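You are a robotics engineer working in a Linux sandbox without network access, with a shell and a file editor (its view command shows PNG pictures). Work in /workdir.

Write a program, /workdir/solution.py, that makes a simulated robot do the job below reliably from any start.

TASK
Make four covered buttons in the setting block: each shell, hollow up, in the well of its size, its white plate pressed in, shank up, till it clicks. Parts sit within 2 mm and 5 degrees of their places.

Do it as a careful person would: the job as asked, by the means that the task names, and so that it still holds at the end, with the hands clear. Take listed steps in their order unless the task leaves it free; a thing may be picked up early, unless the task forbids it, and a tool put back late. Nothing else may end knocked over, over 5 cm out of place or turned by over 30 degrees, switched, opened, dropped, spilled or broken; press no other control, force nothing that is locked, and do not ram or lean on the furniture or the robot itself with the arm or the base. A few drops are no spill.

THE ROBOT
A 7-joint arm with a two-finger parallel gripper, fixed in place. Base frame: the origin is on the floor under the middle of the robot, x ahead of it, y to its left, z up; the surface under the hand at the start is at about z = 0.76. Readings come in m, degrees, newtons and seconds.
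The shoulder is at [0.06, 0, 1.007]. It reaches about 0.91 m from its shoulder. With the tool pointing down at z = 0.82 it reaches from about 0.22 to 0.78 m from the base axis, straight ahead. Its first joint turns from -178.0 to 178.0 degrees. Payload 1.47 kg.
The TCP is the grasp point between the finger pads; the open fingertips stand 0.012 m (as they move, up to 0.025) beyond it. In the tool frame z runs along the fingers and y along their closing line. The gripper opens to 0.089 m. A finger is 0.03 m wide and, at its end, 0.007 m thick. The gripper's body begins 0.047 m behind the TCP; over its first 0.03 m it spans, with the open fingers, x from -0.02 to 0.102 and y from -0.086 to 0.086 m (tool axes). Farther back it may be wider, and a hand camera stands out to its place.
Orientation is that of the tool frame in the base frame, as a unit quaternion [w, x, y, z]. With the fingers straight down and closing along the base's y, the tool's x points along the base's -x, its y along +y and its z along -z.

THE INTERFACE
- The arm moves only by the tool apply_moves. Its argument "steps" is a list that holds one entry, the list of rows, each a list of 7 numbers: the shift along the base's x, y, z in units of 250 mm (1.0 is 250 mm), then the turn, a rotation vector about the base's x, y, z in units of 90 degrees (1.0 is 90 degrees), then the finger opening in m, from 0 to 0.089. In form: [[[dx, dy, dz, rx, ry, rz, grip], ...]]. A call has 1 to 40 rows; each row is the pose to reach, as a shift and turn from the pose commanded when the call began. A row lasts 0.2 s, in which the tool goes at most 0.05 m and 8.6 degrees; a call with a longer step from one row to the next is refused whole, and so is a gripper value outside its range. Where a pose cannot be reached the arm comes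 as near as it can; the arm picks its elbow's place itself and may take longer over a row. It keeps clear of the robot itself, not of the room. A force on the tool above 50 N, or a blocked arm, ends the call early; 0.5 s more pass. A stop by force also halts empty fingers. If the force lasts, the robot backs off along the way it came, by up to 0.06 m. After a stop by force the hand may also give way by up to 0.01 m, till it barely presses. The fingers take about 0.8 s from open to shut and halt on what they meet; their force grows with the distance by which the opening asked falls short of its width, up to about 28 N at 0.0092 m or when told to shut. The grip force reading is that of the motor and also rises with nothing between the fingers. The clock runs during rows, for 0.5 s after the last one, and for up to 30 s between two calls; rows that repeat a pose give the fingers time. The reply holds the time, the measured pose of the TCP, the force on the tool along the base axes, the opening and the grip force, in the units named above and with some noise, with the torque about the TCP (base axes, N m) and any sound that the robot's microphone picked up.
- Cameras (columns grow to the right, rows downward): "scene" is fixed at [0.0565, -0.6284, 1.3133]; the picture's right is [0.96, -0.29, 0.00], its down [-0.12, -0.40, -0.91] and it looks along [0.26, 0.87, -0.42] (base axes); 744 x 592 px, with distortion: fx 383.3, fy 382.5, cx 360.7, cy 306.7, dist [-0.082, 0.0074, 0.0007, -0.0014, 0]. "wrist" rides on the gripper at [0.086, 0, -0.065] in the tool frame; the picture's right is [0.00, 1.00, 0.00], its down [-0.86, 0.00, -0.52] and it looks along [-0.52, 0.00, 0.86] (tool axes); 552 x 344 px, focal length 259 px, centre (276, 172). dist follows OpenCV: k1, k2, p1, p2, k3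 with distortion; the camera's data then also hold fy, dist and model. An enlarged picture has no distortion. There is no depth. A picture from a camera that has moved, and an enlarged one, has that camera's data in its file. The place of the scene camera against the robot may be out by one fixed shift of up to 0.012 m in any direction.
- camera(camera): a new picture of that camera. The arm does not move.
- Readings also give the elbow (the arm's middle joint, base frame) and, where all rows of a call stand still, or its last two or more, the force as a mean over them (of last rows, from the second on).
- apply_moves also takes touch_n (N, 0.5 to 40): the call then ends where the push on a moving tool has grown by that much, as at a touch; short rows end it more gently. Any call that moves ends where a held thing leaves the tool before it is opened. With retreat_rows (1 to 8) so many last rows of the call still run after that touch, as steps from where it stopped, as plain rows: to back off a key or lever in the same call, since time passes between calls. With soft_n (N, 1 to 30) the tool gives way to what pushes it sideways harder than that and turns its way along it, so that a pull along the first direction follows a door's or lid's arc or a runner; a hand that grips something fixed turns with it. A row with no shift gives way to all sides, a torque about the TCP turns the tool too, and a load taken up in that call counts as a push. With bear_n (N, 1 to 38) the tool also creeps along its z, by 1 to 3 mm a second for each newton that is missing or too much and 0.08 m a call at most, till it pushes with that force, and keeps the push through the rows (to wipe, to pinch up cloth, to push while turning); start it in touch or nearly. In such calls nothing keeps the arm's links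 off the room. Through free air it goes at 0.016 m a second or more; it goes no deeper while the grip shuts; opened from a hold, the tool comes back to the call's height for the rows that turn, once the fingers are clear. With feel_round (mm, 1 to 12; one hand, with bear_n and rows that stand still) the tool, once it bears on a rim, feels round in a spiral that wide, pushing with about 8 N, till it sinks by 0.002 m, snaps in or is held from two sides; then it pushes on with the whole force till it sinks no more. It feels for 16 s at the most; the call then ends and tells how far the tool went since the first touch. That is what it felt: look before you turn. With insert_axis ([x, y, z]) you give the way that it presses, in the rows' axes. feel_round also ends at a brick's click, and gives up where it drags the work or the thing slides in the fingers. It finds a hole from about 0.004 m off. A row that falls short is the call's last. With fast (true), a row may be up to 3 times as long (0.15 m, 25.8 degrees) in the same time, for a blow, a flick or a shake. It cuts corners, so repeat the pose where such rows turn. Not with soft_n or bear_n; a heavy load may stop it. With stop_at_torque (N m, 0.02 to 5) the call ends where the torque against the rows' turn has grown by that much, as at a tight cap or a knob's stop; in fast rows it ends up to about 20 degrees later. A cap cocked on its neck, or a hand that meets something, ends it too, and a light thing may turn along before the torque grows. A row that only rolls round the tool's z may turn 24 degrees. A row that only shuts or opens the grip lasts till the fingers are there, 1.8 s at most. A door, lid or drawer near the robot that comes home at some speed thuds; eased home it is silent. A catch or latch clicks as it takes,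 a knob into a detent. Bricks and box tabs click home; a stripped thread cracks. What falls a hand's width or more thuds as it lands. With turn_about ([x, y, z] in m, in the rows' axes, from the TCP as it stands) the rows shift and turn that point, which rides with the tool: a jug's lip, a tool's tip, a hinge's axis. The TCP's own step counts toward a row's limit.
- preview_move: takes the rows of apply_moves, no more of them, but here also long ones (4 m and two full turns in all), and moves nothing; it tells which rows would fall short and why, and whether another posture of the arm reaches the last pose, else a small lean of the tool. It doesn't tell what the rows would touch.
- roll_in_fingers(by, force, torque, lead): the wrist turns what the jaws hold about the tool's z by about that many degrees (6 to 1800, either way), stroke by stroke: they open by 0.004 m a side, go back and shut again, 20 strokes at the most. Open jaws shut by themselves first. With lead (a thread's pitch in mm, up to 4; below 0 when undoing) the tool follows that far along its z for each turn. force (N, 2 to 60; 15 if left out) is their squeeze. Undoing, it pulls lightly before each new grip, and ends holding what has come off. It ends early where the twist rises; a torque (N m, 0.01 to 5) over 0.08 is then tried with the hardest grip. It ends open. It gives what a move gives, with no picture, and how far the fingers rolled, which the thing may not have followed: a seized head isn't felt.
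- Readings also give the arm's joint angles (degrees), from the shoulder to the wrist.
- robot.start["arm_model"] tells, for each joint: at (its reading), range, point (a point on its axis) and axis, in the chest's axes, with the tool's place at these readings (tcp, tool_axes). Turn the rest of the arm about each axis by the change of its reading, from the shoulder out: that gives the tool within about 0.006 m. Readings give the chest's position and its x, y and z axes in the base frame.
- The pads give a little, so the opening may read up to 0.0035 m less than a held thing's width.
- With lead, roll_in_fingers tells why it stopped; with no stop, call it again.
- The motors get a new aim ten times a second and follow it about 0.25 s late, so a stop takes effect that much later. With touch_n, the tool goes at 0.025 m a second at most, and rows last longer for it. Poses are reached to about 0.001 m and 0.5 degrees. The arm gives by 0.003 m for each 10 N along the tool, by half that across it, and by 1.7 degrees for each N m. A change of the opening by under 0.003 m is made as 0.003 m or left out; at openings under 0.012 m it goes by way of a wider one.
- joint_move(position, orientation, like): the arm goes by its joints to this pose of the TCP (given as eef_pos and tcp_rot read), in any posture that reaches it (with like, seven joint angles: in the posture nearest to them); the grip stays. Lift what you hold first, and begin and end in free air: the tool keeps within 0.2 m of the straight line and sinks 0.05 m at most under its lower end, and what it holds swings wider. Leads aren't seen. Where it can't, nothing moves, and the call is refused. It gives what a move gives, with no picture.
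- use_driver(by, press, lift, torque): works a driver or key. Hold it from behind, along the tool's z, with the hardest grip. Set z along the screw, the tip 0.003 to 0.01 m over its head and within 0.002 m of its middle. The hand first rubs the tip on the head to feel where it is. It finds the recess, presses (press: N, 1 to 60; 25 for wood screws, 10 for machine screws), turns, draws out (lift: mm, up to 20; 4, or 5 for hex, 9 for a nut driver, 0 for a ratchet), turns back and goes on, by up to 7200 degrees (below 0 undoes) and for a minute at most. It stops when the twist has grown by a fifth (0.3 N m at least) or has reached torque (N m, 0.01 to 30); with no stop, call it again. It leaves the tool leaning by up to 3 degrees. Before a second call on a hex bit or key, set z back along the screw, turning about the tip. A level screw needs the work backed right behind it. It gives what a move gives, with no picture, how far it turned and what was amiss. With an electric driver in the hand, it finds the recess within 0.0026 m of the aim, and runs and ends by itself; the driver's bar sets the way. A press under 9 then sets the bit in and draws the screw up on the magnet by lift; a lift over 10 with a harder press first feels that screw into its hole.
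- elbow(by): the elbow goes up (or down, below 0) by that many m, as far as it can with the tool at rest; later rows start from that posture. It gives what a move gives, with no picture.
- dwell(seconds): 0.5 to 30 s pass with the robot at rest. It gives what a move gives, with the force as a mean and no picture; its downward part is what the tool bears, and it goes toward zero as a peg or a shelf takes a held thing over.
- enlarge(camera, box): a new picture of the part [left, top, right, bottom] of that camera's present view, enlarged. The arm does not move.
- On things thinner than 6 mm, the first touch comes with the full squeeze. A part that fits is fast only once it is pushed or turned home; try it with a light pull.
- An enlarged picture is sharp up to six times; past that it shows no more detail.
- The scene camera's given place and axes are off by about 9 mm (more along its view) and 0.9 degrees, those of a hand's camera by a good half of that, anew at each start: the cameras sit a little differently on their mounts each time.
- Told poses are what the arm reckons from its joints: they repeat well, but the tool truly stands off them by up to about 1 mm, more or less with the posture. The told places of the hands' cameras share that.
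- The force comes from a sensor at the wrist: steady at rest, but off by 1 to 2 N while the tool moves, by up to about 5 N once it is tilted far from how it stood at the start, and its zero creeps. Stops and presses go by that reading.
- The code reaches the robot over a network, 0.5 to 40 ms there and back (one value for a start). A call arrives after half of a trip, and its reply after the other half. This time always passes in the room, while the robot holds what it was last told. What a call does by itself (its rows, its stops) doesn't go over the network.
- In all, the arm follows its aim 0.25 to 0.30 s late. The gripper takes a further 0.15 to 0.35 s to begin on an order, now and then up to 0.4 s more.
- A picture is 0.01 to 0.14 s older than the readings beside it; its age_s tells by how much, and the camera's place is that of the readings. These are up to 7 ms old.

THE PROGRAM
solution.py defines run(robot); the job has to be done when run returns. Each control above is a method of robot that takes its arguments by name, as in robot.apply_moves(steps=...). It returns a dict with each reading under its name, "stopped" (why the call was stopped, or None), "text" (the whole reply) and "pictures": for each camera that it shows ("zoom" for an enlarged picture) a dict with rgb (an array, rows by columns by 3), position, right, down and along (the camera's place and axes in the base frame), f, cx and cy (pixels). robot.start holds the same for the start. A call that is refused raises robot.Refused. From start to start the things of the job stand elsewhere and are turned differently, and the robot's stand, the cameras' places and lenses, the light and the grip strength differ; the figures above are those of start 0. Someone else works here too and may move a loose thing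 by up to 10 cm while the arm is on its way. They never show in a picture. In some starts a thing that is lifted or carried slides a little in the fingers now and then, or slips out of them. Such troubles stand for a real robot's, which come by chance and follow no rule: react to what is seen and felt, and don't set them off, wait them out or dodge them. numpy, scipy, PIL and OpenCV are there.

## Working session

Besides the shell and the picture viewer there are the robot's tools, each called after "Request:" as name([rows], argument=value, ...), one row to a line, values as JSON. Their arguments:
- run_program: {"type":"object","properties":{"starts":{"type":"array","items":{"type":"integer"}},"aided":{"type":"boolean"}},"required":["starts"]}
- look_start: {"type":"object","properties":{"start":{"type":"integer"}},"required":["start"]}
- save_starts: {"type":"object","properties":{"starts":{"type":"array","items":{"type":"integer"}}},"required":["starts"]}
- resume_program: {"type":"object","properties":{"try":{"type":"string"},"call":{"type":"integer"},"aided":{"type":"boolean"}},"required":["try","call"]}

Start 0 reads:
time: 0.0
eef_pos: [0.2189, 0.4762, 1.0613]
tcp_rot: [0.0, 0.0, 1.0, 0.0]
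force: [0.0, 0.0, 0.0]
torque: [0.0, 0.0, 0.0]
width: 0.0888
grasp_force: 0.0
joint angles: [71.4, 4.4, 0.2, 96.2, 0.0, 79.4, -108.5]
elbow: [0.084, 0.071, 1.295]
chest position: [0.0001, 0.0001, 1.0071]
chest axes: [[1.0, 0.0004, 0.0], [-0.0004, 1.0, 0.0], [0.0, 0.0, 1.0]]
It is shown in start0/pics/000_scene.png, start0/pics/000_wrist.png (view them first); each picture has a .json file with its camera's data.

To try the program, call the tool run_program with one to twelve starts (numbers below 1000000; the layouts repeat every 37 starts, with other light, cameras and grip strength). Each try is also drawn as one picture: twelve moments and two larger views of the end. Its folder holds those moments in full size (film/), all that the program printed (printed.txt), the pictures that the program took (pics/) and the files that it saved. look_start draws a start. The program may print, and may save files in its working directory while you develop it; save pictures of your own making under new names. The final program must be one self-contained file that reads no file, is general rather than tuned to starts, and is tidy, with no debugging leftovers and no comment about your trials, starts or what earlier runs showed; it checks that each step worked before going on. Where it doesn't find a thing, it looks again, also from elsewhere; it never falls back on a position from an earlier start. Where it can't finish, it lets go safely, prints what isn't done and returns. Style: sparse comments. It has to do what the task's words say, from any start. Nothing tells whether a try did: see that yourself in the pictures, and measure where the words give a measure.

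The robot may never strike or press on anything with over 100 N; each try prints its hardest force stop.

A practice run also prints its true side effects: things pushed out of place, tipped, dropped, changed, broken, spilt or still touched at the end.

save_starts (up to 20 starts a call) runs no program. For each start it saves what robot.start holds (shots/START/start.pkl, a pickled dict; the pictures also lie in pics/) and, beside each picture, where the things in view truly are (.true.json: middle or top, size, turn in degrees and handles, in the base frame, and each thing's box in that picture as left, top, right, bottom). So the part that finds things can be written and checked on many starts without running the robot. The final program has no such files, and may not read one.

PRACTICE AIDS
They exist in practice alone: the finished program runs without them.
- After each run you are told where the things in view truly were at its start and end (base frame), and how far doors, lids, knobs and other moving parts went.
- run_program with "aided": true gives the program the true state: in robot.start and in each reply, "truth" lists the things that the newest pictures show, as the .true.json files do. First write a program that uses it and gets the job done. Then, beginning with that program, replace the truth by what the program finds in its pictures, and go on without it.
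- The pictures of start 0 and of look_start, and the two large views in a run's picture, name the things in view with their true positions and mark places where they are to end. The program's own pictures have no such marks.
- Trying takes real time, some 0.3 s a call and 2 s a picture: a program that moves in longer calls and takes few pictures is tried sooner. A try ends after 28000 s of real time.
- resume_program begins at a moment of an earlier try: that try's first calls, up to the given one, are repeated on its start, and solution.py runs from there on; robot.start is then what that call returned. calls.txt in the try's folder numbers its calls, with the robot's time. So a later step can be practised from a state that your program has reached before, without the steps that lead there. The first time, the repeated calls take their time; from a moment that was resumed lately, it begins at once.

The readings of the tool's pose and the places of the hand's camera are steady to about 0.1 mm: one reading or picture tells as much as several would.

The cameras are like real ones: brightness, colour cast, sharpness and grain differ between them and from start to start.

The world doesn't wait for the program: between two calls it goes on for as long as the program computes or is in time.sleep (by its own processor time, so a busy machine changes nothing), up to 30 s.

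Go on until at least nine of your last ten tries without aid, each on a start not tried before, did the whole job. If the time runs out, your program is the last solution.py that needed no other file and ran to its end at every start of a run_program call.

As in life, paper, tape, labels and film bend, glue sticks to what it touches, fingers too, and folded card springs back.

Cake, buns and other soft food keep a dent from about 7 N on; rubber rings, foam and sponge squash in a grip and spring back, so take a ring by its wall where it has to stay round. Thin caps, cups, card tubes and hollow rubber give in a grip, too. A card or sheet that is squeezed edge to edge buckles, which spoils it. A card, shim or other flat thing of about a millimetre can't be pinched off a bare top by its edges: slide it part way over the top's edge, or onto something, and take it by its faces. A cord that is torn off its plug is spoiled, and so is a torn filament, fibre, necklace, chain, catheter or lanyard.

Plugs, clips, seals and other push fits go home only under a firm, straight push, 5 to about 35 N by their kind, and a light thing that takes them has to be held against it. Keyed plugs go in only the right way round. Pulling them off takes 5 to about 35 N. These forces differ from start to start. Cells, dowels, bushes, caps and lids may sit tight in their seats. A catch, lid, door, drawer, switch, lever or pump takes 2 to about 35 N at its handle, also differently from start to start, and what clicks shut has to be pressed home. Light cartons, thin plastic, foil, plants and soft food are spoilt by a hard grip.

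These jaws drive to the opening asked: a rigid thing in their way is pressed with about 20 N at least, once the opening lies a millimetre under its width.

```bash
cd /workdir; ls -laR . | head -50; cat start0/pics/*.json
```

```text
.:
total 16
drwxr-xr-x  4 agent agent 4096 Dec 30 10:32 .
drwxr-xr-x 22 root  root  4096 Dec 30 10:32 ..
drwxr-xr-x  2 agent agent 4096 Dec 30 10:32 pics
drwxr-xr-x  3 agent agent 4096 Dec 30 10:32 start0

./pics:
total 8
drwxr-xr-x 2 agent agent 4096 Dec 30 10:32 .
drwxr-xr-x 4 agent agent 4096 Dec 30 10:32 ..

./start0:
total 12
drwxr-xr-x 3 agent agent 4096 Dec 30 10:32 .
drwxr-xr-x 4 agent agent 4096 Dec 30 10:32 ..
drwxr-xr-x 2 agent agent 4096 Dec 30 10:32 pics

./start0/pics:
total 808
drwxr-xr-x 2 agent agent   4096 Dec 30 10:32 .
drwxr-xr-x 3 agent agent   4096 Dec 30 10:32 ..
-rw-r--r-- 1 agent agent    274 Jan  1  1970 000_scene.json
-rw-r--r-- 1 agent agent 581303 Jan  1  1970 000_scene.png
-rw-r--r-- 1 agent agent    196 Jan  1  1970 000_wrist.json
-rw-r--r-- 1 agent agent 227490 Jan  1  1970 000_wrist.png
{"position": [0.0565, -0.6284, 1.3133], "right": [0.957, -0.29, 0.0], "down": [-0.1211, -0.3996, -0.9087], "along": [0.2635, 0.8696, -0.4175], "f": 383.3, "cx": 360.7, "cy": 306.7, "fy": 382.5, "dist": [-0.082, 0.0074, 0.0007, -0.0014, 0], "model": "radial", "age_s": 0.033}{"position": [0.1326, 0.4755, 1.1261], "right": [0.0002, 1.0, 0.0001], "down": [0.8558, -0.0002, 0.5174], "along": [0.5174, -0.0001, -0.8558], "f": 259.0, "cx": 276.0, "cy": 172.0, "age_s": 0.026}
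```

View /workdir/start0/pics/000_scene.png

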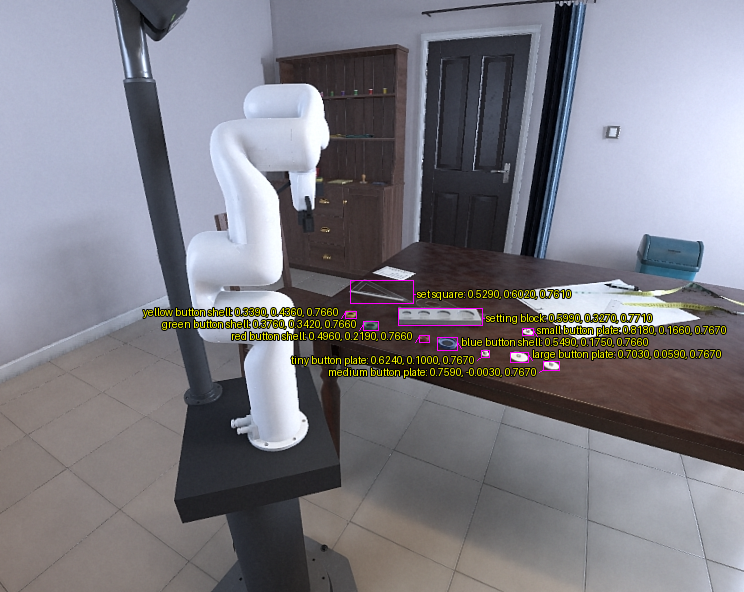

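View /workdir/start0/pics/000_wrist.png

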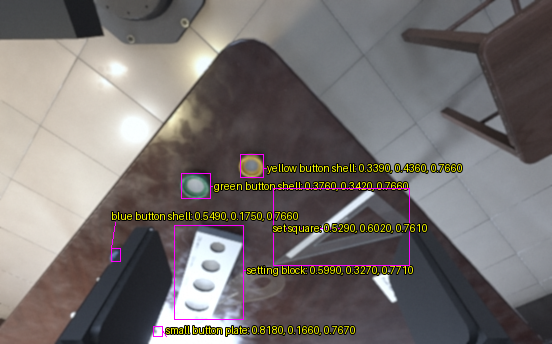

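Request:
save_starts(starts=[0,1,2,3,4,5,6,7,8,9,10,11,12,13,14,15,16,17,18,19])

```text
shots/0: start.pkl, pics/000_scene.true.json, pics/000_wrist.true.json
shots/1: start.pkl, pics/000_scene.true.json, pics/000_wrist.true.json
shots/2: start.pkl, pics/000_scene.true.json, pics/000_wrist.true.json
shots/3: start.pkl, pics/000_scene.true.json, pics/000_wrist.true.json
shots/4: start.pkl, pics/000_scene.true.json, pics/000_wrist.true.json
shots/5: start.pkl, pics/000_scene.true.json, pics/000_wrist.true.json
shots/6: start.pkl, pics/000_scene.true.json, pics/000_wrist.true.json
shots/7: start.pkl, pics/000_scene.true.json, pics/000_wrist.true.json
shots/8: start.pkl, pics/000_scene.true.json, pics/000_wrist.true.json
shots/9: start.pkl, pics/000_scene.true.json, pics/000_wrist.true.json
shots/10: start.pkl, pics/000_scene.true.json, pics/000_wrist.true.json
shots/11: start.pkl, pics/000_scene.true.json, pics/000_wrist.true.json
shots/12: start.pkl, pics/000_scene.true.json, pics/000_wrist.true.json
shots/13: start.pkl, pics/000_scene.true.json, pics/000_wrist.true.json
shots/14: start.pkl, pics/000_scene.true.json, pics/000_wrist.true.json
shots/15: start.pkl, pics/000_scene.true.json, pics/000_wrist.true.json
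shots/16: start.pkl, pics/000_scene.true.json, pics/000_wrist.true.json
shots/17: start.pkl, pics/000_scene.true.json, pics/000_wrist.true.json
shots/18: start.pkl, pics/000_scene.true.json, pics/000_wrist.true.json
shots/19: start.pkl, pics/000_scene.true.json, pics/000_wrist.true.json
```

```bash
cd /workdir; ls -R shots | head -30; cat shots/0/pics/*.true.json; nproc; free -g; python3 -V; python3 -c "import cv2,scipy,numpy;print(cv2.__version__,scipy.__version__,numpy.__version__)"; pip list 2>/dev/null
```

```text
shots:
0
1
10
11
12
13
14
15
16
17
18
19
2
3
4
5
6
7
8
9

shots/0:
pics
start.pkl

shots/0/pics:
000_scene.json
000_scene.png
000_scene.true.json
{"time_s": 0.0, "things": [{"name": "setting block", "centre": [0.599, 0.327, 0.771], "size": [0.254, 0.084, 0.02], "yaw": -21.0, "tilt": 1, "foot_top_z": [0.76, 0.783], "box": [398, 308, 482, 325]}, {"name": "red button shell", "centre": [0.496, 0.219, 0.766], "size": [0.028, 0.028, 0.013], "yaw": -10.0, "tilt": 0, "foot_top_z": [0.76, 0.773], "box": [419, 335, 429, 342]}, {"name": "yellow button shell", "centre": [0.339, 0.436, 0.766], "size": [0.036, 0.036, 0.013], "yaw": -133.0, "tilt": 0, "foot_top_z": [0.76, 0.773], "box": [345, 311, 356, 318]}, {"name": "green button shell", "centre": [0.376, 0.342, 0.766], "size": [0.044, 0.044, 0.013], "yaw": -125.0, "tilt": 0, "foot_top_z": [0.76, 0.773], "box": [363, 321, 378, 330]}, {"name": "blue button shell", "centre": [0.549, 0.175, 0.766], "size": [0.052, 0.052, 0.013], "yaw": 142.0, "tilt": 0, "foot_top_z": [0.76, 0.773], "box": [437, 337, 457, 350]}, {"name": "tiny button plate", "centre": [0.624, 0.1, 0.767], "size": [0.022, 0.022, 0.014], "yaw": -20.0, "tilt": 0, "foot_top_z": [0.76, 0.774], "box": [481, 350, 489, 357]}, {"name": "small button plate", "centre":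 [0.818, 0.166, 0.767], "size": [0.03, 0.03, 0.014], "yaw": 110.0, "tilt": 0, "foot_top_z": [0.76, 0.774], "box": [522, 328, 533, 335]}, {"name": "medium button plate", "centre": [0.759, -0.003, 0.767], "size": [0.038, 0.038, 0.014], "yaw": -108.0, "tilt": 0, "foot_top_z": [0.76, 0.774], "box": [543, 361, 559, 370]}, {"name": "large button plate", "centre": [0.703, 0.059, 0.767], "size": [0.046, 0.046, 0.014], "yaw": 127.0, "tilt": 0, "foot_top_z": [0.76, 0.774], "box": [510, 352, 528, 362]}, {"name": "set square", "centre": [0.529, 0.602, 0.761], "size": [0.25, 0.144, 0.003], "yaw": -41.0, "tilt": 0, "foot_top_z": [0.76, 0.763], "box": [350, 280, 413, 303]}]}{"time_s": 0.0, "things": [{"name": "setting block", "centre": [0.599, 0.327, 0.771], "size": [0.254, 0.084, 0.02], "yaw": -21.0, "tilt": 1, "foot_top_z": [0.76, 0.783], "box": [174, 225, 243, 319]}, {"name": "red button shell", "centre": [0.496, 0.219, 0.766], "size": [0.028, 0.028, 0.013], "yaw": -10.0, "tilt": 0, "foot_top_z": [0.76, 0.773]}, {"name": "yellow button shell", "centre": [0.339, 0.436, 0.766], "size": [0.036, 0.036, 0.013], "yaw": -133.0, "tilt": 0, "foot_top_z": [0.76, 0.773], "box": [240, 154, 263, 177]}, {"name": "green button shell", "centre": [0.376, 0.342, 0.766], "size": [0.044, 0.044, 0.013], "yaw": -125.0, "tilt": 0, "foot_top_z": [0.76, 0.773], "box": [181, 173, 210, 198]}, {"name": "blue button shell", "centre": [0.549, 0.175, 0.766], "size": [0.052, 0.052, 0.013], "yaw": 142.0, "tilt": 0, "foot_top_z": [0.76, 0.773], "box": [111, 248, 120, 261]}, {"name": "tiny button plate", "centre": [0.624, 0.1, 0.767], "size": [0.022, 0.022, 0.014], "yaw": -20.0, "tilt": 0, "foot_top_z": [0.76, 0.774]}, {"name": "small button plate", "centre": [0.818, 0.166, 0.767], "size": [0.03, 0.03, 0.014], "yaw":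 110.0, "tilt": 0, "foot_top_z": [0.76, 0.774], "box": [153, 326, 162, 336]}, {"name": "medium button plate", "centre": [0.759, -0.003, 0.767], "size": [0.038, 0.038, 0.014], "yaw": -108.0, "tilt": 0, "foot_top_z": [0.76, 0.774]}, {"name": "large button plate", "centre": [0.703, 0.059, 0.767], "size": [0.046, 0.046, 0.014], "yaw": 127.0, "tilt": 0, "foot_top_z": [0.76, 0.774]}, {"name": "set square", "centre": [0.529, 0.602, 0.761], "size": [0.25, 0.144, 0.003], "yaw": -41.0, "tilt": 0, "foot_top_z": [0.76, 0.763], "box": [273, 188, 409, 265]}]}2
               total        used        free      shared  buff/cache   available
Mem:               3           0           3           0           0           3
Swap:              0           0           0
Python 3.13.15
4.12.0 1.16.1 2.3.5
```

Request:
save_starts(starts=[20,21,22,23,24,25,26])

```text
shots/20: start.pkl, pics/000_scene.true.json, pics/000_wrist.true.json
shots/21: start.pkl, pics/000_scene.true.json, pics/000_wrist.true.json
shots/22: start.pkl, pics/000_scene.true.json, pics/000_wrist.true.json
shots/23: start.pkl, pics/000_scene.true.json, pics/000_wrist.true.json
shots/24: start.pkl, pics/000_scene.true.json, pics/000_wrist.true.json
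shots/25: start.pkl, pics/000_scene.true.json, pics/000_wrist.true.json
shots/26: start.pkl, pics/000_scene.true.json, pics/000_wrist.true.json
```

```bash
cd /workdir; cat > show.py <<'E'
import pickle,json,numpy as np,glob
s=pickle.load(open('shots/0/start.pkl','rb'))
for k,v in s.items():
    if k=='pictures':
        for c,p in v.items(): print(c,{a:(b if a!='rgb' else b.shape) for a,b in p.items()})
    else: print(k,v)
for i in range(20):
    s=pickle.load(open(f'shots/{i}/start.pkl','rb'))
    print('==',i,s['eef_pos'],s['tcp_rot'],s['pictures']['scene']['position'],s['pictures']['wrist']['f'],s['pictures']['wrist'].get('dist'),s['pictures']['wrist']['rgb'].shape)
    T={}
    for c in ('scene','wrist'):
        for t in json.load(open(f'shots/{i}/pics/000_{c}.true.json'))['things']:
            T[t['name']]=t
    for t in T.values():
        print('  ',t['name'],t['centre'],t['size'],t['yaw'],t['tilt'],t['foot_top_z'],round(np.hypot(*t['centre'][:2]),3), {k:v for k,v in t.items() if k not in('name','centre','size','yaw','tilt','foot_top_z','box')})
E
python3 show.py
```

```text
stopped None
text time: 0.0
eef_pos: [0.2189, 0.4762, 1.0613]
tcp_rot: [0.0, 0.0, 1.0, 0.0]
force: [0.0, 0.0, 0.0]
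torque: [0.0, 0.0, 0.0]
width: 0.0888
grasp_force: 0.0
joint angles: [71.4, 4.4, 0.2, 96.2, 0.0, 79.4, -108.5]
elbow: [0.084, 0.071, 1.295]
chest position: [0.0001, 0.0001, 1.0071]
chest axes: [[1.0, 0.0004, 0.0], [-0.0004, 1.0, 0.0], [0.0, 0.0, 1.0]]
time 0.0
eef_pos [0.2189, 0.4762, 1.0613]
tcp_rot [0.0, 0.0, 1.0, 0.0]
force [0.0, 0.0, 0.0]
torque [0.0, 0.0, 0.0]
width 0.0888
grasp_force 0.0
joint angles [71.4, 4.4, 0.2, 96.2, 0.0, 79.4, -108.5]
elbow [0.084, 0.071, 1.295]
chest position [0.0001, 0.0001, 1.0071]
chest axes [[1.0, 0.0004, 0.0], [-0.0004, 1.0, 0.0], [0.0, 0.0, 1.0]]
scene {'position': array([ 0.0565, -0.6284,  1.3133]), 'right': array([ 0.957, -0.29 ,  0.   ]), 'down': array([-0.1211, -0.3996, -0.9087]), 'along': array([ 0.2635,  0.8696, -0.4175]), 'f': 383.3, 'cx': 360.7, 'cy': 306.7, 'fy': 382.5, 'dist': array([-0.082 ,  0.0074,  0.0007, -0.0014,  0.    ]), 'model': 'radial', 'age_s': 0.033, 'rgb': (592, 744, 3)}
wrist {'position': array([0.1326, 0.4755, 1.1261]), 'right': array([2.e-04, 1.e+00, 1.e-04]), 'down': array([ 8.558e-01, -2.000e-04,  5.174e-01]), 'along': array([ 5.174e-01, -1.000e-04, -8.558e-01]), 'f': 259.0, 'cx': 276.0, 'cy': 172.0, 'age_s': 0.026, 'rgb': (344, 552, 3)}
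arm_model {'at': [71.35, 4.43, 0.18, 96.19, -0.03, 79.36, -108.48], 'range': [[-175.0, 175.0], [-116.0, 118.0], [-175.0, 175.0], [-3.0, 181.0], [-175.0, 175.0], [-95.0, 178.0], [-175.0, 175.0]], 'point': [[0.06, 0.0, 0.0], [0.06, 0.0, 0.0], [0.0672, 0.0214, 0.2921], [0.0838, 0.0711, 0.2881], [0.1949, 0.404, 0.3011], [0.1949, 0.404, 0.3011], [0.219, 0.4761, 0.2041]], 'axis': [[0.0, 0.0, 1.0], [-0.9475, 0.3197, 0.0], [0.0247, 0.0732, 0.997], [-0.9485, 0.3167, 0.0002], [0.3112, 0.9323, -0.1843], [-0.9486, 0.3166, -0.0002], [0.0003, 0.0002, -1.0]], 'slides': [False, False, False, False, False, False, False], 'tcp': [0.2191, 0.4761, 0.0543], 'tool_axes': [[-1.0, -0.0004, -0.0003], [-0.0004, 1.0, 0.0002], [0.0003, 0.0002, -1.0]]}
== 0 [0.2189, 0.4762, 1.0613] [0.0, 0.0, 1.0, 0.0] [ 0.0565 -0.6284  1.3133] 259.0 None (344, 552, 3)
   setting block [0.599, 0.327, 0.771] [0.254, 0.084, 0.02] -21.0 1 [0.76, 0.783] 0.682 {}
   red button shell [0.496, 0.219, 0.766] [0.028, 0.028, 0.013] -10.0 0 [0.76, 0.773] 0.542 {}
   yellow button shell [0.339, 0.436, 0.766] [0.036, 0.036, 0.013] -133.0 0 [0.76, 0.773] 0.552 {}
   green button shell [0.376, 0.342, 0.766] [0.044, 0.044, 0.013] -125.0 0 [0.76, 0.773] 0.508 {}
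   blue button shell [0.549, 0.175, 0.766] [0.052, 0.052, 0.013] 142.0 0 [0.76, 0.773] 0.576 {}
   tiny button plate [0.624, 0.1, 0.767] [0.022, 0.022, 0.014] -20.0 0 [0.76, 0.774] 0.632 {}
   small button plate [0.818, 0.166, 0.767] [0.03, 0.03, 0.014] 110.0 0 [0.76, 0.774] 0.835 {}
   medium button plate [0.759, -0.003, 0.767] [0.038, 0.038, 0.014] -108.0 0 [0.76, 0.774] 0.759 {}
   large button plate [0.703, 0.059, 0.767] [0.046, 0.046, 0.014] 127.0 0 [0.76, 0.774] 0.705 {}
   set square [0.529, 0.602, 0.761] [0.25, 0.144, 0.003] -41.0 0 [0.76, 0.763] 0.801 {}
== 1 [0.3788, 0.3757, 1.0756] [0.0, -0.001, 1.0, -0.001] [0.2288 0.6425 1.3017] 259.0 None (344, 552, 3)
   setting block [0.406, 0.399, 0.77] [0.254, 0.084, 0.02] 26.0 0 [0.76, 0.78] 0.569 {}
   red button shell [0.119, 0.57, 0.766] [0.028, 0.028, 0.013] 157.0 0 [0.76, 0.773] 0.582 {}
   yellow button shell [0.343, 0.526, 0.766] [0.036, 0.036, 0.013] -53.0 0 [0.76, 0.773] 0.628 {}
   green button shell [0.285, 0.601, 0.766] [0.044, 0.044, 0.013] -151.0 0 [0.76, 0.773] 0.665 {}
   blue button shell [0.149, 0.665, 0.766] [0.052, 0.052, 0.013] -65.0 0 [0.76, 0.773] 0.681 {}
   tiny button plate [0.47, 0.299, 0.767] [0.022, 0.022, 0.014] 65.0 0 [0.76, 0.774] 0.557 {}
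   small button plate [0.229, 0.562, 0.767] [0.03, 0.03, 0.014] -11.0 0 [0.76, 0.774] 0.607 {}
   medium button plate [0.559, 0.243, 0.767] [0.038, 0.038, 0.014] -34.0 0 [0.76, 0.774] 0.61 {}
   large button plate [0.674, 0.211, 0.767] [0.046, 0.046, 0.014] 39.0 0 [0.76, 0.774] 0.706 {}
   french curve [0.518, 0.546, 0.761] [0.3, 0.099, 0.003] -49.0 0 [0.76, 0.763] 0.753 {}
== 2 [0.3803, 0.2259, 1.0753] [0.0, 0.0, 1.0, 0.0] [ 0.2281 -0.627   1.3188] 259.0 None (344, 552, 3)
   setting block [0.468, 0.484, 0.771] [0.254, 0.084, 0.02] 177.0 1 [0.76, 0.783] 0.673 {}
   red button shell [0.395, 0.279, 0.766] [0.028, 0.028, 0.013] 66.0 0 [0.76, 0.773] 0.484 {}
   yellow button shell [0.339, 0.368, 0.766] [0.036, 0.036, 0.013] -176.0 0 [0.76, 0.773] 0.5 {}
   green button shell [0.28, 0.571, 0.766] [0.044, 0.044, 0.013] -4.0 0 [0.76, 0.773] 0.636 {}
   blue button shell [0.192, 0.48, 0.766] [0.052, 0.052, 0.013] 82.0 0 [0.76, 0.773] 0.517 {}
   tiny button plate [0.53, 0.32, 0.767] [0.022, 0.022, 0.014] -107.0 0 [0.76, 0.774] 0.619 {}
   small button plate [0.439, 0.229, 0.767] [0.03, 0.03, 0.014] 104.0 0 [0.76, 0.774] 0.495 {}
   medium button plate [0.735, 0.152, 0.767] [0.038, 0.038, 0.014] -74.0 0 [0.76, 0.774] 0.751 {}
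   large button plate [0.592, 0.106, 0.767] [0.046, 0.046, 0.014] -78.0 0 [0.76, 0.774] 0.601 {}
   french curve [0.579, 0.452, 0.761] [0.3, 0.099, 0.003] -46.0 0 [0.76, 0.763] 0.735 {}
== 3 [0.1102, 0.3798, 1.0275] [0.0, 0.0, 1.0, 0.0] [0.3941 0.4954 1.4599] 259.0 None (344, 552, 3)
   setting block [0.554, 0.445, 0.77] [0.254, 0.084, 0.02] -59.0 0 [0.76, 0.78] 0.711 {}
   red button shell [0.524, 0.272, 0.766] [0.028, 0.028, 0.013] 50.0 0 [0.76, 0.773] 0.59 {}
   yellow button shell [0.3, 0.503, 0.766] [0.036, 0.036, 0.013] -14.0 0 [0.76, 0.773] 0.586 {}
   green button shell [0.339, 0.565, 0.766] [0.044, 0.044, 0.013] 95.0 0 [0.76, 0.773] 0.659 {}
   blue button shell [0.353, 0.409, 0.766] [0.052, 0.052, 0.013] -84.0 0 [0.76, 0.773] 0.54 {}
   tiny button plate [0.477, 0.294, 0.767] [0.022, 0.022, 0.014] 46.0 0 [0.76, 0.774] 0.56 {}
   small button plate [0.438, 0.344, 0.767] [0.03, 0.03, 0.014] 96.0 0 [0.76, 0.774] 0.557 {}
   medium button plate [0.704, 0.149, 0.767] [0.038, 0.038, 0.014] -133.0 0 [0.76, 0.774] 0.72 {}
   large button plate [0.822, 0.108, 0.767] [0.046, 0.046, 0.014] 39.0 0 [0.76, 0.774] 0.829 {}
== 4 [0.2797, 0.3637, 1.0095] [0.0, -0.001, 1.0, 0.0] [0.4101 0.6397 1.3035] 259.0 None (344, 552, 3)
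   setting block [0.497, 0.358, 0.77] [0.254, 0.084, 0.02] 175.0 0 [0.76, 0.78] 0.613 {}
   red button shell [0.265, 0.443, 0.766] [0.028, 0.028, 0.013] 82.0 0 [0.76, 0.773] 0.516 {}
   yellow button shell [0.425, 0.532, 0.766] [0.036, 0.036, 0.013] 172.0 0 [0.76, 0.773] 0.681 {}
   green button shell [0.357, 0.631, 0.766] [0.044, 0.044, 0.013] 140.0 0 [0.76, 0.773] 0.725 {}
   blue button shell [0.347, 0.491, 0.766] [0.052, 0.052, 0.013] -167.0 0 [0.76, 0.773] 0.601 {}
   tiny button plate [0.706, 0.224, 0.767] [0.022, 0.022, 0.014] 78.0 0 [0.76, 0.774] 0.741 {}
   small button plate [0.77, 0.268, 0.767] [0.03, 0.03, 0.014] 117.0 0 [0.76, 0.774] 0.815 {}
   medium button plate [0.605, 0.225, 0.767] [0.038, 0.038, 0.014] 3.0 0 [0.76, 0.774] 0.645 {}
   large button plate [0.764, 0.098, 0.767] [0.046, 0.046, 0.014] -25.0 0 [0.76, 0.774] 0.77 {}
== 5 [0.3867, 0.3381, 1.0833] [0.0, -0.001, 1.0, 0.0] [ 0.2343 -0.633   1.3128] 259.0 None (344, 552, 3)
   setting block [0.471, 0.394, 0.77] [0.254, 0.084, 0.02] 27.0 0 [0.76, 0.78] 0.614 {}
   red button shell [0.378, 0.632, 0.766] [0.028, 0.028, 0.013] -98.0 0 [0.76, 0.773] 0.736 {}
   yellow button shell [0.368, 0.567, 0.766] [0.036, 0.036, 0.013] -43.0 0 [0.76, 0.773] 0.676 {}
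   green button shell [0.472, 0.627, 0.769] [0.044, 0.044, 0.013] -11.0 8 [0.758, 0.779] 0.785 {}
   blue button shell [0.336, 0.482, 0.766] [0.052, 0.052, 0.013] 36.0 0 [0.76, 0.773] 0.588 {}
   tiny button plate [0.788, 0.265, 0.767] [0.022, 0.022, 0.014] 9.0 0 [0.76, 0.774] 0.831 {}
   small button plate [0.49, 0.22, 0.767] [0.03, 0.03, 0.014] -153.0 0 [0.76, 0.774] 0.537 {}
   medium button plate [0.629, 0.362, 0.767] [0.038, 0.038, 0.014] -149.0 0 [0.76, 0.774] 0.726 {}
   large button plate [0.607, 0.21, 0.767] [0.046, 0.046, 0.014] 162.0 0 [0.76, 0.774] 0.642 {}
   french curve [0.66, 0.476, 0.761] [0.3, 0.099, 0.003] -49.0 0 [0.76, 0.763] 0.814 {}
== 6 [0.2217, 0.4809, 1.0888] [0.0, -0.001, 1.0, 0.0] [0.3924 0.6379 1.3033] 259.0 None (344, 552, 3)
   setting block [0.539, 0.441, 0.771] [0.254, 0.084, 0.02] 169.0 1 [0.76, 0.783] 0.696 {}
   red button shell [0.275, 0.444, 0.766] [0.028, 0.028, 0.013] 63.0 0 [0.76, 0.773] 0.522 {}
   yellow button shell [0.378, 0.621, 0.766] [0.036, 0.036, 0.013] -2.0 0 [0.76, 0.773] 0.727 {}
   green button shell [0.168, 0.564, 0.766] [0.044, 0.044, 0.013] 28.0 0 [0.76, 0.773] 0.588 {}
   blue button shell [0.324, 0.523, 0.766] [0.052, 0.052, 0.013] 44.0 0 [0.76, 0.773] 0.615 {}
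   tiny button plate [0.455, 0.332, 0.767] [0.022, 0.022, 0.014] 136.0 0 [0.76, 0.774] 0.563 {}
   small button plate [0.493, 0.188, 0.767] [0.03, 0.03, 0.014] 31.0 0 [0.76, 0.774] 0.528 {}
   medium button plate [0.549, 0.115, 0.767] [0.038, 0.038, 0.014] 131.0 0 [0.76, 0.774] 0.561 {}
   large button plate [0.41, 0.285, 0.767] [0.046, 0.046, 0.014] -120.0 0 [0.76, 0.774] 0.499 {}
   set square [0.458, 0.673, 0.761] [0.25, 0.144, 0.003] -41.0 0 [0.76, 0.763] 0.814 {}
== 7 [0.0338, 0.5226, 1.0978] [-0.001, 0.0, 1.0, 0.0] [0.3905 0.6404 1.4628] 259.0 None (344, 552, 3)
   setting block [0.444, 0.304, 0.77] [0.254, 0.084, 0.02] -153.0 0 [0.76, 0.78] 0.538 {}
   red button shell [0.267, 0.426, 0.766] [0.028, 0.028, 0.013] 64.0 0 [0.76, 0.773] 0.503 {}
   yellow button shell [0.296, 0.325, 0.766] [0.036, 0.036, 0.013] 154.0 0 [0.76, 0.773] 0.44 {}
   green button shell [0.141, 0.454, 0.766] [0.044, 0.044, 0.013] 88.0 0 [0.76, 0.773] 0.475 {}
   blue button shell [0.261, 0.608, 0.766] [0.052, 0.052, 0.013] -161.0 0 [0.76, 0.773] 0.662 {}
   tiny button plate [0.622, 0.28, 0.767] [0.022, 0.022, 0.014] -141.0 0 [0.76, 0.774] 0.682 {}
   small button plate [0.529, 0.141, 0.767] [0.03, 0.03, 0.014] -4.0 0 [0.76, 0.774] 0.547 {}
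   medium button plate [0.561, 0.247, 0.767] [0.038, 0.038, 0.014] -162.0 0 [0.76, 0.774] 0.613 {}
   large button plate [0.332, 0.383, 0.767] [0.046, 0.046, 0.014] 45.0 0 [0.76, 0.774] 0.507 {}
== 8 [0.4036, 0.3501, 1.0939] [0.0, 0.0, 1.0, 0.0] [ 0.0652 -0.6381  1.4681] 259.0 None (344, 552, 3)
   setting block [0.531, 0.351, 0.77] [0.254, 0.084, 0.02] 125.0 0 [0.76, 0.78] 0.637 {}
   red button shell [0.407, 0.321, 0.766] [0.028, 0.028, 0.013] 87.0 0 [0.76, 0.773] 0.518 {}
   yellow button shell [0.339, 0.594, 0.766] [0.036, 0.036, 0.013] 82.0 0 [0.76, 0.773] 0.684 {}
   green button shell [0.344, 0.47, 0.766] [0.044, 0.044, 0.013] -177.0 0 [0.76, 0.773] 0.582 {}
   blue button shell [0.266, 0.531, 0.766] [0.052, 0.052, 0.013] 69.0 0 [0.76, 0.773] 0.594 {}
   small button plate [0.673, 0.093, 0.767] [0.03, 0.03, 0.014] -23.0 0 [0.76, 0.774] 0.679 {}
   medium button plate [0.734, 0.164, 0.767] [0.038, 0.038, 0.014] 29.0 0 [0.76, 0.774] 0.752 {}
   large button plate [0.707, 0.26, 0.767] [0.046, 0.046, 0.014] -148.0 0 [0.76, 0.774] 0.753 {}
   french curve [0.695, 0.44, 0.761] [0.3, 0.099, 0.003] -49.0 0 [0.76, 0.763] 0.823 {}
== 9 [0.4545, -0.0869, 1.0134] [0.0, -0.001, 1.0, 0.0] [0.2235 0.4854 1.3039] 259.0 None (344, 552, 3)
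   setting block [0.532, 0.263, 0.77] [0.254, 0.084, 0.02] -45.0 0 [0.76, 0.78] 0.593 {}
   red button shell [0.387, 0.197, 0.766] [0.028, 0.028, 0.013] -20.0 0 [0.76, 0.773] 0.434 {}
   yellow button shell [0.508, 0.405, 0.766] [0.036, 0.036, 0.013] -100.0 0 [0.76, 0.773] 0.65 {}
   green button shell [0.271, 0.463, 0.766] [0.044, 0.044, 0.013] 68.0 0 [0.76, 0.773] 0.536 {}
   blue button shell [0.342, 0.285, 0.766] [0.052, 0.052, 0.013] -109.0 0 [0.76, 0.773] 0.445 {}
   tiny button plate [0.704, -0.02, 0.767] [0.022, 0.022, 0.014] 50.0 0 [0.76, 0.774] 0.704 {}
   small button plate [0.637, 0.018, 0.767] [0.03, 0.03, 0.014] -119.0 0 [0.76, 0.774] 0.637 {}
   medium button plate [0.701, 0.105, 0.767] [0.038, 0.038, 0.014] -140.0 0 [0.76, 0.774] 0.709 {}
   large button plate [0.815, -0.015, 0.767] [0.046, 0.046, 0.014] -122.0 0 [0.76, 0.774] 0.815 {}
== 10 [0.3631, 0.3921, 1.0958] [0.001, 0.001, 1.0, 0.0] [0.2221 0.6361 1.3033] 259.0 None (344, 552, 3)
   setting block [0.551, 0.47, 0.77] [0.254, 0.084, 0.02] 66.0 0 [0.76, 0.78] 0.724 {}
   red button shell [0.413, 0.729, 0.766] [0.028, 0.028, 0.013] -47.0 0 [0.76, 0.773] 0.838 {}
   yellow button shell [0.241, 0.657, 0.766] [0.036, 0.036, 0.013] 168.0 0 [0.76, 0.773] 0.7 {}
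   green button shell [0.487, 0.691, 0.766] [0.044, 0.044, 0.013] -86.0 0 [0.76, 0.773] 0.845 {}
   blue button shell [0.342, 0.571, 0.766] [0.052, 0.052, 0.013] -38.0 0 [0.76, 0.773] 0.666 {}
   tiny button plate [0.551, 0.309, 0.767] [0.022, 0.022, 0.014] 122.0 0 [0.76, 0.774] 0.632 {}
   small button plate [0.365, 0.498, 0.767] [0.03, 0.03, 0.014] -26.0 0 [0.76, 0.774] 0.617 {}
   medium button plate [0.785, 0.352, 0.767] [0.038, 0.038, 0.014] 38.0 0 [0.76, 0.774] 0.86 {}
   large button plate [0.666, 0.309, 0.767] [0.046, 0.046, 0.014] 70.0 0 [0.76, 0.774] 0.734 {}
== 11 [0.3847, 0.082, 1.069] [0.001, -0.001, 1.0, 0.0] [0.2201 0.485  1.3038] 259.0 None (344, 552, 3)
   setting block [0.481, 0.321, 0.771] [0.254, 0.084, 0.02] 43.0 1 [0.76, 0.783] 0.578 {}
   red button shell [0.218, 0.465, 0.766] [0.028, 0.028, 0.013] 98.0 0 [0.76, 0.773] 0.514 {}
   yellow button shell [0.329, 0.493, 0.766] [0.036, 0.036, 0.013] -175.0 0 [0.76, 0.773] 0.593 {}
   green button shell [0.401, 0.396, 0.766] [0.044, 0.044, 0.013] -171.0 0 [0.76, 0.773] 0.564 {}
   blue button shell [0.522, 0.183, 0.766] [0.052, 0.052, 0.013] -172.0 0 [0.76, 0.773] 0.553 {}
   tiny button plate [0.612, 0.244, 0.767] [0.022, 0.022, 0.014] -11.0 0 [0.76, 0.774] 0.659 {}
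   small button plate [0.676, 0.191, 0.767] [0.03, 0.03, 0.014] 114.0 0 [0.76, 0.774] 0.702 {}
   medium button plate [0.575, 0.07, 0.767] [0.038, 0.038, 0.014] -56.0 0 [0.76, 0.774] 0.579 {}
   large button plate [0.599, 0.138, 0.767] [0.046, 0.046, 0.014] -49.0 0 [0.76, 0.774] 0.615 {}
== 12 [0.2159, 0.3062, 1.0545] [-0.001, -0.002, 1.0, -0.001] [0.4018 0.6383 1.4618] 259.0 None (344, 552, 3)
   setting block [0.606, 0.408, 0.77] [0.254, 0.084, 0.02] -50.0 0 [0.76, 0.78] 0.731 {}
   red button shell [0.485, 0.591, 0.766] [0.028, 0.028, 0.013] -25.0 0 [0.76, 0.773] 0.765 {}
   yellow button shell [0.364, 0.554, 0.766] [0.036, 0.036, 0.013] 52.0 0 [0.76, 0.773] 0.663 {}
   green button shell [0.274, 0.615, 0.766] [0.044, 0.044, 0.013] -46.0 0 [0.76, 0.773] 0.673 {}
   blue button shell [0.407, 0.433, 0.766] [0.052, 0.052, 0.013] -78.0 0 [0.76, 0.773] 0.594 {}
   tiny button plate [0.679, 0.216, 0.767] [0.022, 0.022, 0.014] 27.0 0 [0.76, 0.774] 0.713 {}
   small button plate [0.62, 0.243, 0.767] [0.03, 0.03, 0.014] -143.0 0 [0.76, 0.774] 0.666 {}
   medium button plate [0.751, 0.187, 0.767] [0.038, 0.038, 0.014] 100.0 0 [0.76, 0.774] 0.774 {}
   large button plate [0.823, 0.258, 0.767] [0.046, 0.046, 0.014] -64.0 0 [0.76, 0.774] 0.862 {}
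== 13 [0.3787, 0.2562, 1.064] [0.0, -0.001, 1.0, 0.0] [ 0.227  -0.4764  1.3212] 259.0 None (344, 552, 3)
   setting block [0.658, 0.405, 0.771] [0.254, 0.084, 0.02] -131.0 0 [0.76, 0.781] 0.773 {}
   red button shell [0.326, 0.515, 0.766] [0.028, 0.028, 0.013] 9.0 0 [0.76, 0.773] 0.61 {}
   yellow button shell [0.532, 0.464, 0.766] [0.036, 0.036, 0.013] 114.0 0 [0.76, 0.773] 0.706 {}
   green button shell [0.379, 0.346, 0.766] [0.044, 0.044, 0.013] 53.0 0 [0.76, 0.773] 0.513 {}
   blue button shell [0.449, 0.498, 0.766] [0.052, 0.052, 0.013] -159.0 0 [0.76, 0.773] 0.671 {}
   tiny button plate [0.64, 0.069, 0.767] [0.022, 0.022, 0.014] 170.0 0 [0.76, 0.774] 0.644 {}
   small button plate [0.703, 0.237, 0.767] [0.03, 0.03, 0.014] -5.0 0 [0.76, 0.774] 0.742 {}
   medium button plate [0.769, 0.046, 0.767] [0.038, 0.038, 0.014] 177.0 0 [0.76, 0.774] 0.77 {}
   large button plate [0.532, 0.253, 0.767] [0.046, 0.046, 0.014] 78.0 0 [0.76, 0.774] 0.589 {}
== 14 [0.3869, -0.0592, 1.11] [0.0, 0.0, 1.0, 0.0] [0.2309 0.4887 1.3045] 259.0 None (344, 552, 3)
   setting block [0.607, 0.449, 0.771] [0.254, 0.084, 0.02] -172.0 1 [0.76, 0.783] 0.755 {}
   red button shell [0.372, 0.549, 0.766] [0.028, 0.028, 0.013] 166.0 0 [0.76, 0.773] 0.663 {}
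   yellow button shell [0.471, 0.592, 0.766] [0.036, 0.036, 0.013] -134.0 0 [0.76, 0.773] 0.757 {}
   green button shell [0.31, 0.469, 0.766] [0.044, 0.044, 0.013] -114.0 0 [0.76, 0.773] 0.562 {}
   blue button shell [0.376, 0.414, 0.766] [0.052, 0.052, 0.013] -21.0 0 [0.76, 0.773] 0.559 {}
   tiny button plate [0.815, 0.101, 0.767] [0.022, 0.022, 0.014] -104.0 0 [0.76, 0.774] 0.821 {}
   small button plate [0.54, 0.279, 0.767] [0.03, 0.03, 0.014] 43.0 0 [0.76, 0.774] 0.608 {}
   medium button plate [0.624, 0.165, 0.767] [0.038, 0.038, 0.014] 6.0 0 [0.76, 0.774] 0.645 {}
   large button plate [0.718, 0.03, 0.767] [0.046, 0.046, 0.014] -142.0 0 [0.76, 0.774] 0.719 {}
== 15 [0.3567, 0.134, 1.111] [0.0, -0.001, 1.0, 0.0] [ 0.2271 -0.4781  1.3144] 259.0 None (344, 552, 3)
   setting block [0.586, 0.342, 0.77] [0.254, 0.084, 0.02] -47.0 0 [0.76, 0.78] 0.678 {}
   red button shell [0.402, 0.454, 0.766] [0.028, 0.028, 0.013] -79.0 0 [0.76, 0.773] 0.606 {}
   yellow button shell [0.371, 0.39, 0.766] [0.036, 0.036, 0.013] -65.0 0 [0.76, 0.773] 0.538 {}
   green button shell [0.364, 0.578, 0.766] [0.044, 0.044, 0.013] -179.0 0 [0.76, 0.773] 0.683 {}
   blue button shell [0.598, 0.113, 0.766] [0.052, 0.052, 0.013] -52.0 0 [0.76, 0.773] 0.609 {}
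   tiny button plate [0.473, 0.325, 0.767] [0.022, 0.022, 0.014] 78.0 0 [0.76, 0.774] 0.574 {}
   small button plate [0.566, 0.48, 0.767] [0.03, 0.03, 0.014] 65.0 0 [0.76, 0.774] 0.742 {}
   medium button plate [0.845, 0.145, 0.767] [0.038, 0.038, 0.014] -73.0 0 [0.76, 0.774] 0.857 {}
   large button plate [0.491, 0.222, 0.767] [0.046, 0.046, 0.014] -77.0 0 [0.76, 0.774] 0.539 {}
== 16 [0.4393, 0.2717, 1.0655] [0.0, 0.0, 1.0, 0.0] [ 0.0594 -0.6335  1.3076] 259.0 None (344, 552, 3)
   setting block [0.482, 0.378, 0.77] [0.254, 0.084, 0.02] 33.0 0 [0.76, 0.78] 0.613 {}
   red button shell [0.323, 0.592, 0.766] [0.028, 0.028, 0.013] 172.0 0 [0.76, 0.773] 0.674 {}
   yellow button shell [0.396, 0.543, 0.766] [0.036, 0.036, 0.013] 22.0 0 [0.76, 0.773] 0.672 {}
   green button shell [0.304, 0.694, 0.766] [0.044, 0.044, 0.013] 22.0 0 [0.76, 0.773] 0.758 {}
   blue button shell [0.349, 0.429, 0.766] [0.052, 0.052, 0.013] -166.0 0 [0.76, 0.773] 0.553 {}
   tiny button plate [0.559, 0.291, 0.767] [0.022, 0.022, 0.014] 93.0 0 [0.76, 0.774] 0.63 {}
   small button plate [0.478, 0.529, 0.767] [0.03, 0.03, 0.014] -70.0 0 [0.76, 0.774] 0.713 {}
   medium button plate [0.765, 0.288, 0.767] [0.038, 0.038, 0.014] 146.0 0 [0.76, 0.774] 0.817 {}
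   large button plate [0.598, 0.193, 0.767] [0.046, 0.046, 0.014] 145.0 0 [0.76, 0.774] 0.628 {}
   french curve [0.624, 0.511, 0.761] [0.3, 0.099, 0.003] -49.0 0 [0.76, 0.763] 0.807 {}
== 17 [0.4077, 0.2175, 1.069] [0.0, 0.001, 1.0, 0.0] [0.0627 0.6432 1.4634] 259.0 None (344, 552, 3)
   setting block [0.413, 0.623, 0.771] [0.254, 0.084, 0.02] -4.0 1 [0.76, 0.783] 0.747 {}
   red button shell [0.222, 0.589, 0.766] [0.028, 0.028, 0.013] -126.0 0 [0.76, 0.773] 0.629 {}
   yellow button shell [0.315, 0.496, 0.766] [0.036, 0.036, 0.013] 103.0 0 [0.76, 0.773] 0.588 {}
   green button shell [0.479, 0.301, 0.766] [0.044, 0.044, 0.013] 133.0 0 [0.76, 0.773] 0.566 {}
   blue button shell [0.323, 0.392, 0.766] [0.052, 0.052, 0.013] -53.0 0 [0.76, 0.773] 0.508 {}
   tiny button plate [0.729, 0.114, 0.767] [0.022, 0.022, 0.014] 134.0 0 [0.76, 0.774] 0.738 {}
   small button plate [0.796, 0.196, 0.767] [0.03, 0.03, 0.014] 152.0 0 [0.76, 0.774] 0.82 {}
   medium button plate [0.692, 0.29, 0.767] [0.038, 0.038, 0.014] 85.0 0 [0.76, 0.774] 0.75 {}
   large button plate [0.507, 0.42, 0.767] [0.046, 0.046, 0.014] 154.0 0 [0.76, 0.774] 0.658 {}
== 18 [0.3675, 0.1443, 1.0827] [0.0, -0.001, 1.0, 0.0] [0.2276 0.4879 1.3034] 259.0 None (344, 552, 3)
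   setting block [0.579, 0.349, 0.77] [0.254, 0.084, 0.02] -44.0 0 [0.76, 0.78] 0.676 {}
   red button shell [0.358, 0.562, 0.766] [0.028, 0.028, 0.013] -4.0 0 [0.76, 0.773] 0.666 {}
   yellow button shell [0.442, 0.325, 0.766] [0.036, 0.036, 0.013] 87.0 0 [0.76, 0.773] 0.549 {}
   green button shell [0.383, 0.452, 0.766] [0.044, 0.044, 0.013] -114.0 0 [0.76, 0.773] 0.592 {}
   blue button shell [0.461, 0.524, 0.766] [0.052, 0.052, 0.013] -69.0 0 [0.76, 0.773] 0.698 {}
   tiny button plate [0.679, 0.044, 0.767] [0.022, 0.022, 0.014] -13.0 0 [0.76, 0.774] 0.68 {}
   small button plate [0.782, 0.062, 0.767] [0.03, 0.03, 0.014] -149.0 0 [0.76, 0.774] 0.784 {}
   medium button plate [0.77, 0.213, 0.767] [0.038, 0.038, 0.014] -142.0 0 [0.76, 0.774] 0.799 {}
   large button plate [0.488, 0.247, 0.767] [0.046, 0.046, 0.014] -97.0 0 [0.76, 0.774] 0.547 {}
== 19 [0.4697, 0.2541, 1.092] [0.0, -0.001, 1.0, 0.0] [ 0.2351 -0.4835  1.3127] 259.0 None (344, 552, 3)
   setting block [0.567, 0.369, 0.77] [0.254, 0.084, 0.02] -45.0 0 [0.76, 0.78] 0.676 {}
   red button shell [0.356, 0.587, 0.766] [0.028, 0.028, 0.013] 172.0 0 [0.76, 0.773] 0.687 {}
   yellow button shell [0.422, 0.607, 0.766] [0.036, 0.036, 0.013] 106.0 0 [0.76, 0.773] 0.739 {}
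   green button shell [0.332, 0.477, 0.766] [0.044, 0.044, 0.013] 162.0 0 [0.76, 0.773] 0.581 {}
   blue button shell [0.405, 0.359, 0.766] [0.052, 0.052, 0.013] -140.0 0 [0.76, 0.773] 0.541 {}
   tiny button plate [0.543, 0.273, 0.767] [0.022, 0.022, 0.014] -175.0 0 [0.76, 0.774] 0.608 {}
   small button plate [0.721, 0.339, 0.767] [0.03, 0.03, 0.014] -106.0 0 [0.76, 0.774] 0.797 {}
   medium button plate [0.721, 0.144, 0.767] [0.038, 0.038, 0.014] 28.0 0 [0.76, 0.774] 0.735 {}
   large button plate [0.744, 0.227, 0.767] [0.046, 0.046, 0.014] -179.0 0 [0.76, 0.774] 0.778 {}
   french curve [0.695, 0.441, 0.761] [0.3, 0.099, 0.003] -49.0 0 [0.76, 0.763] 0.823 {}
```

```bash
cd /workdir; cat > mont.py <<'E'
import sys,numpy as np
from PIL import Image
def mont(files,cols,out,scale=1):
    ims=[Image.open(f).convert('RGB') for f in files]
    w=max(i.width for i in ims);h=max(i.height for i in ims)
    w=int(w*scale);h=int(h*scale)
    rows=(len(ims)+cols-1)//cols
    M=Image.new('RGB',(w*cols,h*rows))
    for k,i in enumerate(ims):
        i=i.resize((int(i.width*scale),int(i.height*scale)),Image.LANCZOS)
        M.paste(i,((k%cols)*w,(k//cols)*h))
    M.save(out)
if __name__=='__main__':
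    mont(sys.argv[4:],int(sys.argv[1]),sys.argv[3],float(sys.argv[2]))
E
python3 mont.py 3 1 m1.png shots/{1,2,3,4,5,6,7,8,9,10,11,12}/pics/000_wrist.png; python3 mont.py 3 0.8 m2.png shots/{1,2,3,4,5,9}/pics/000_scene.png
```

```text
(no output)
```

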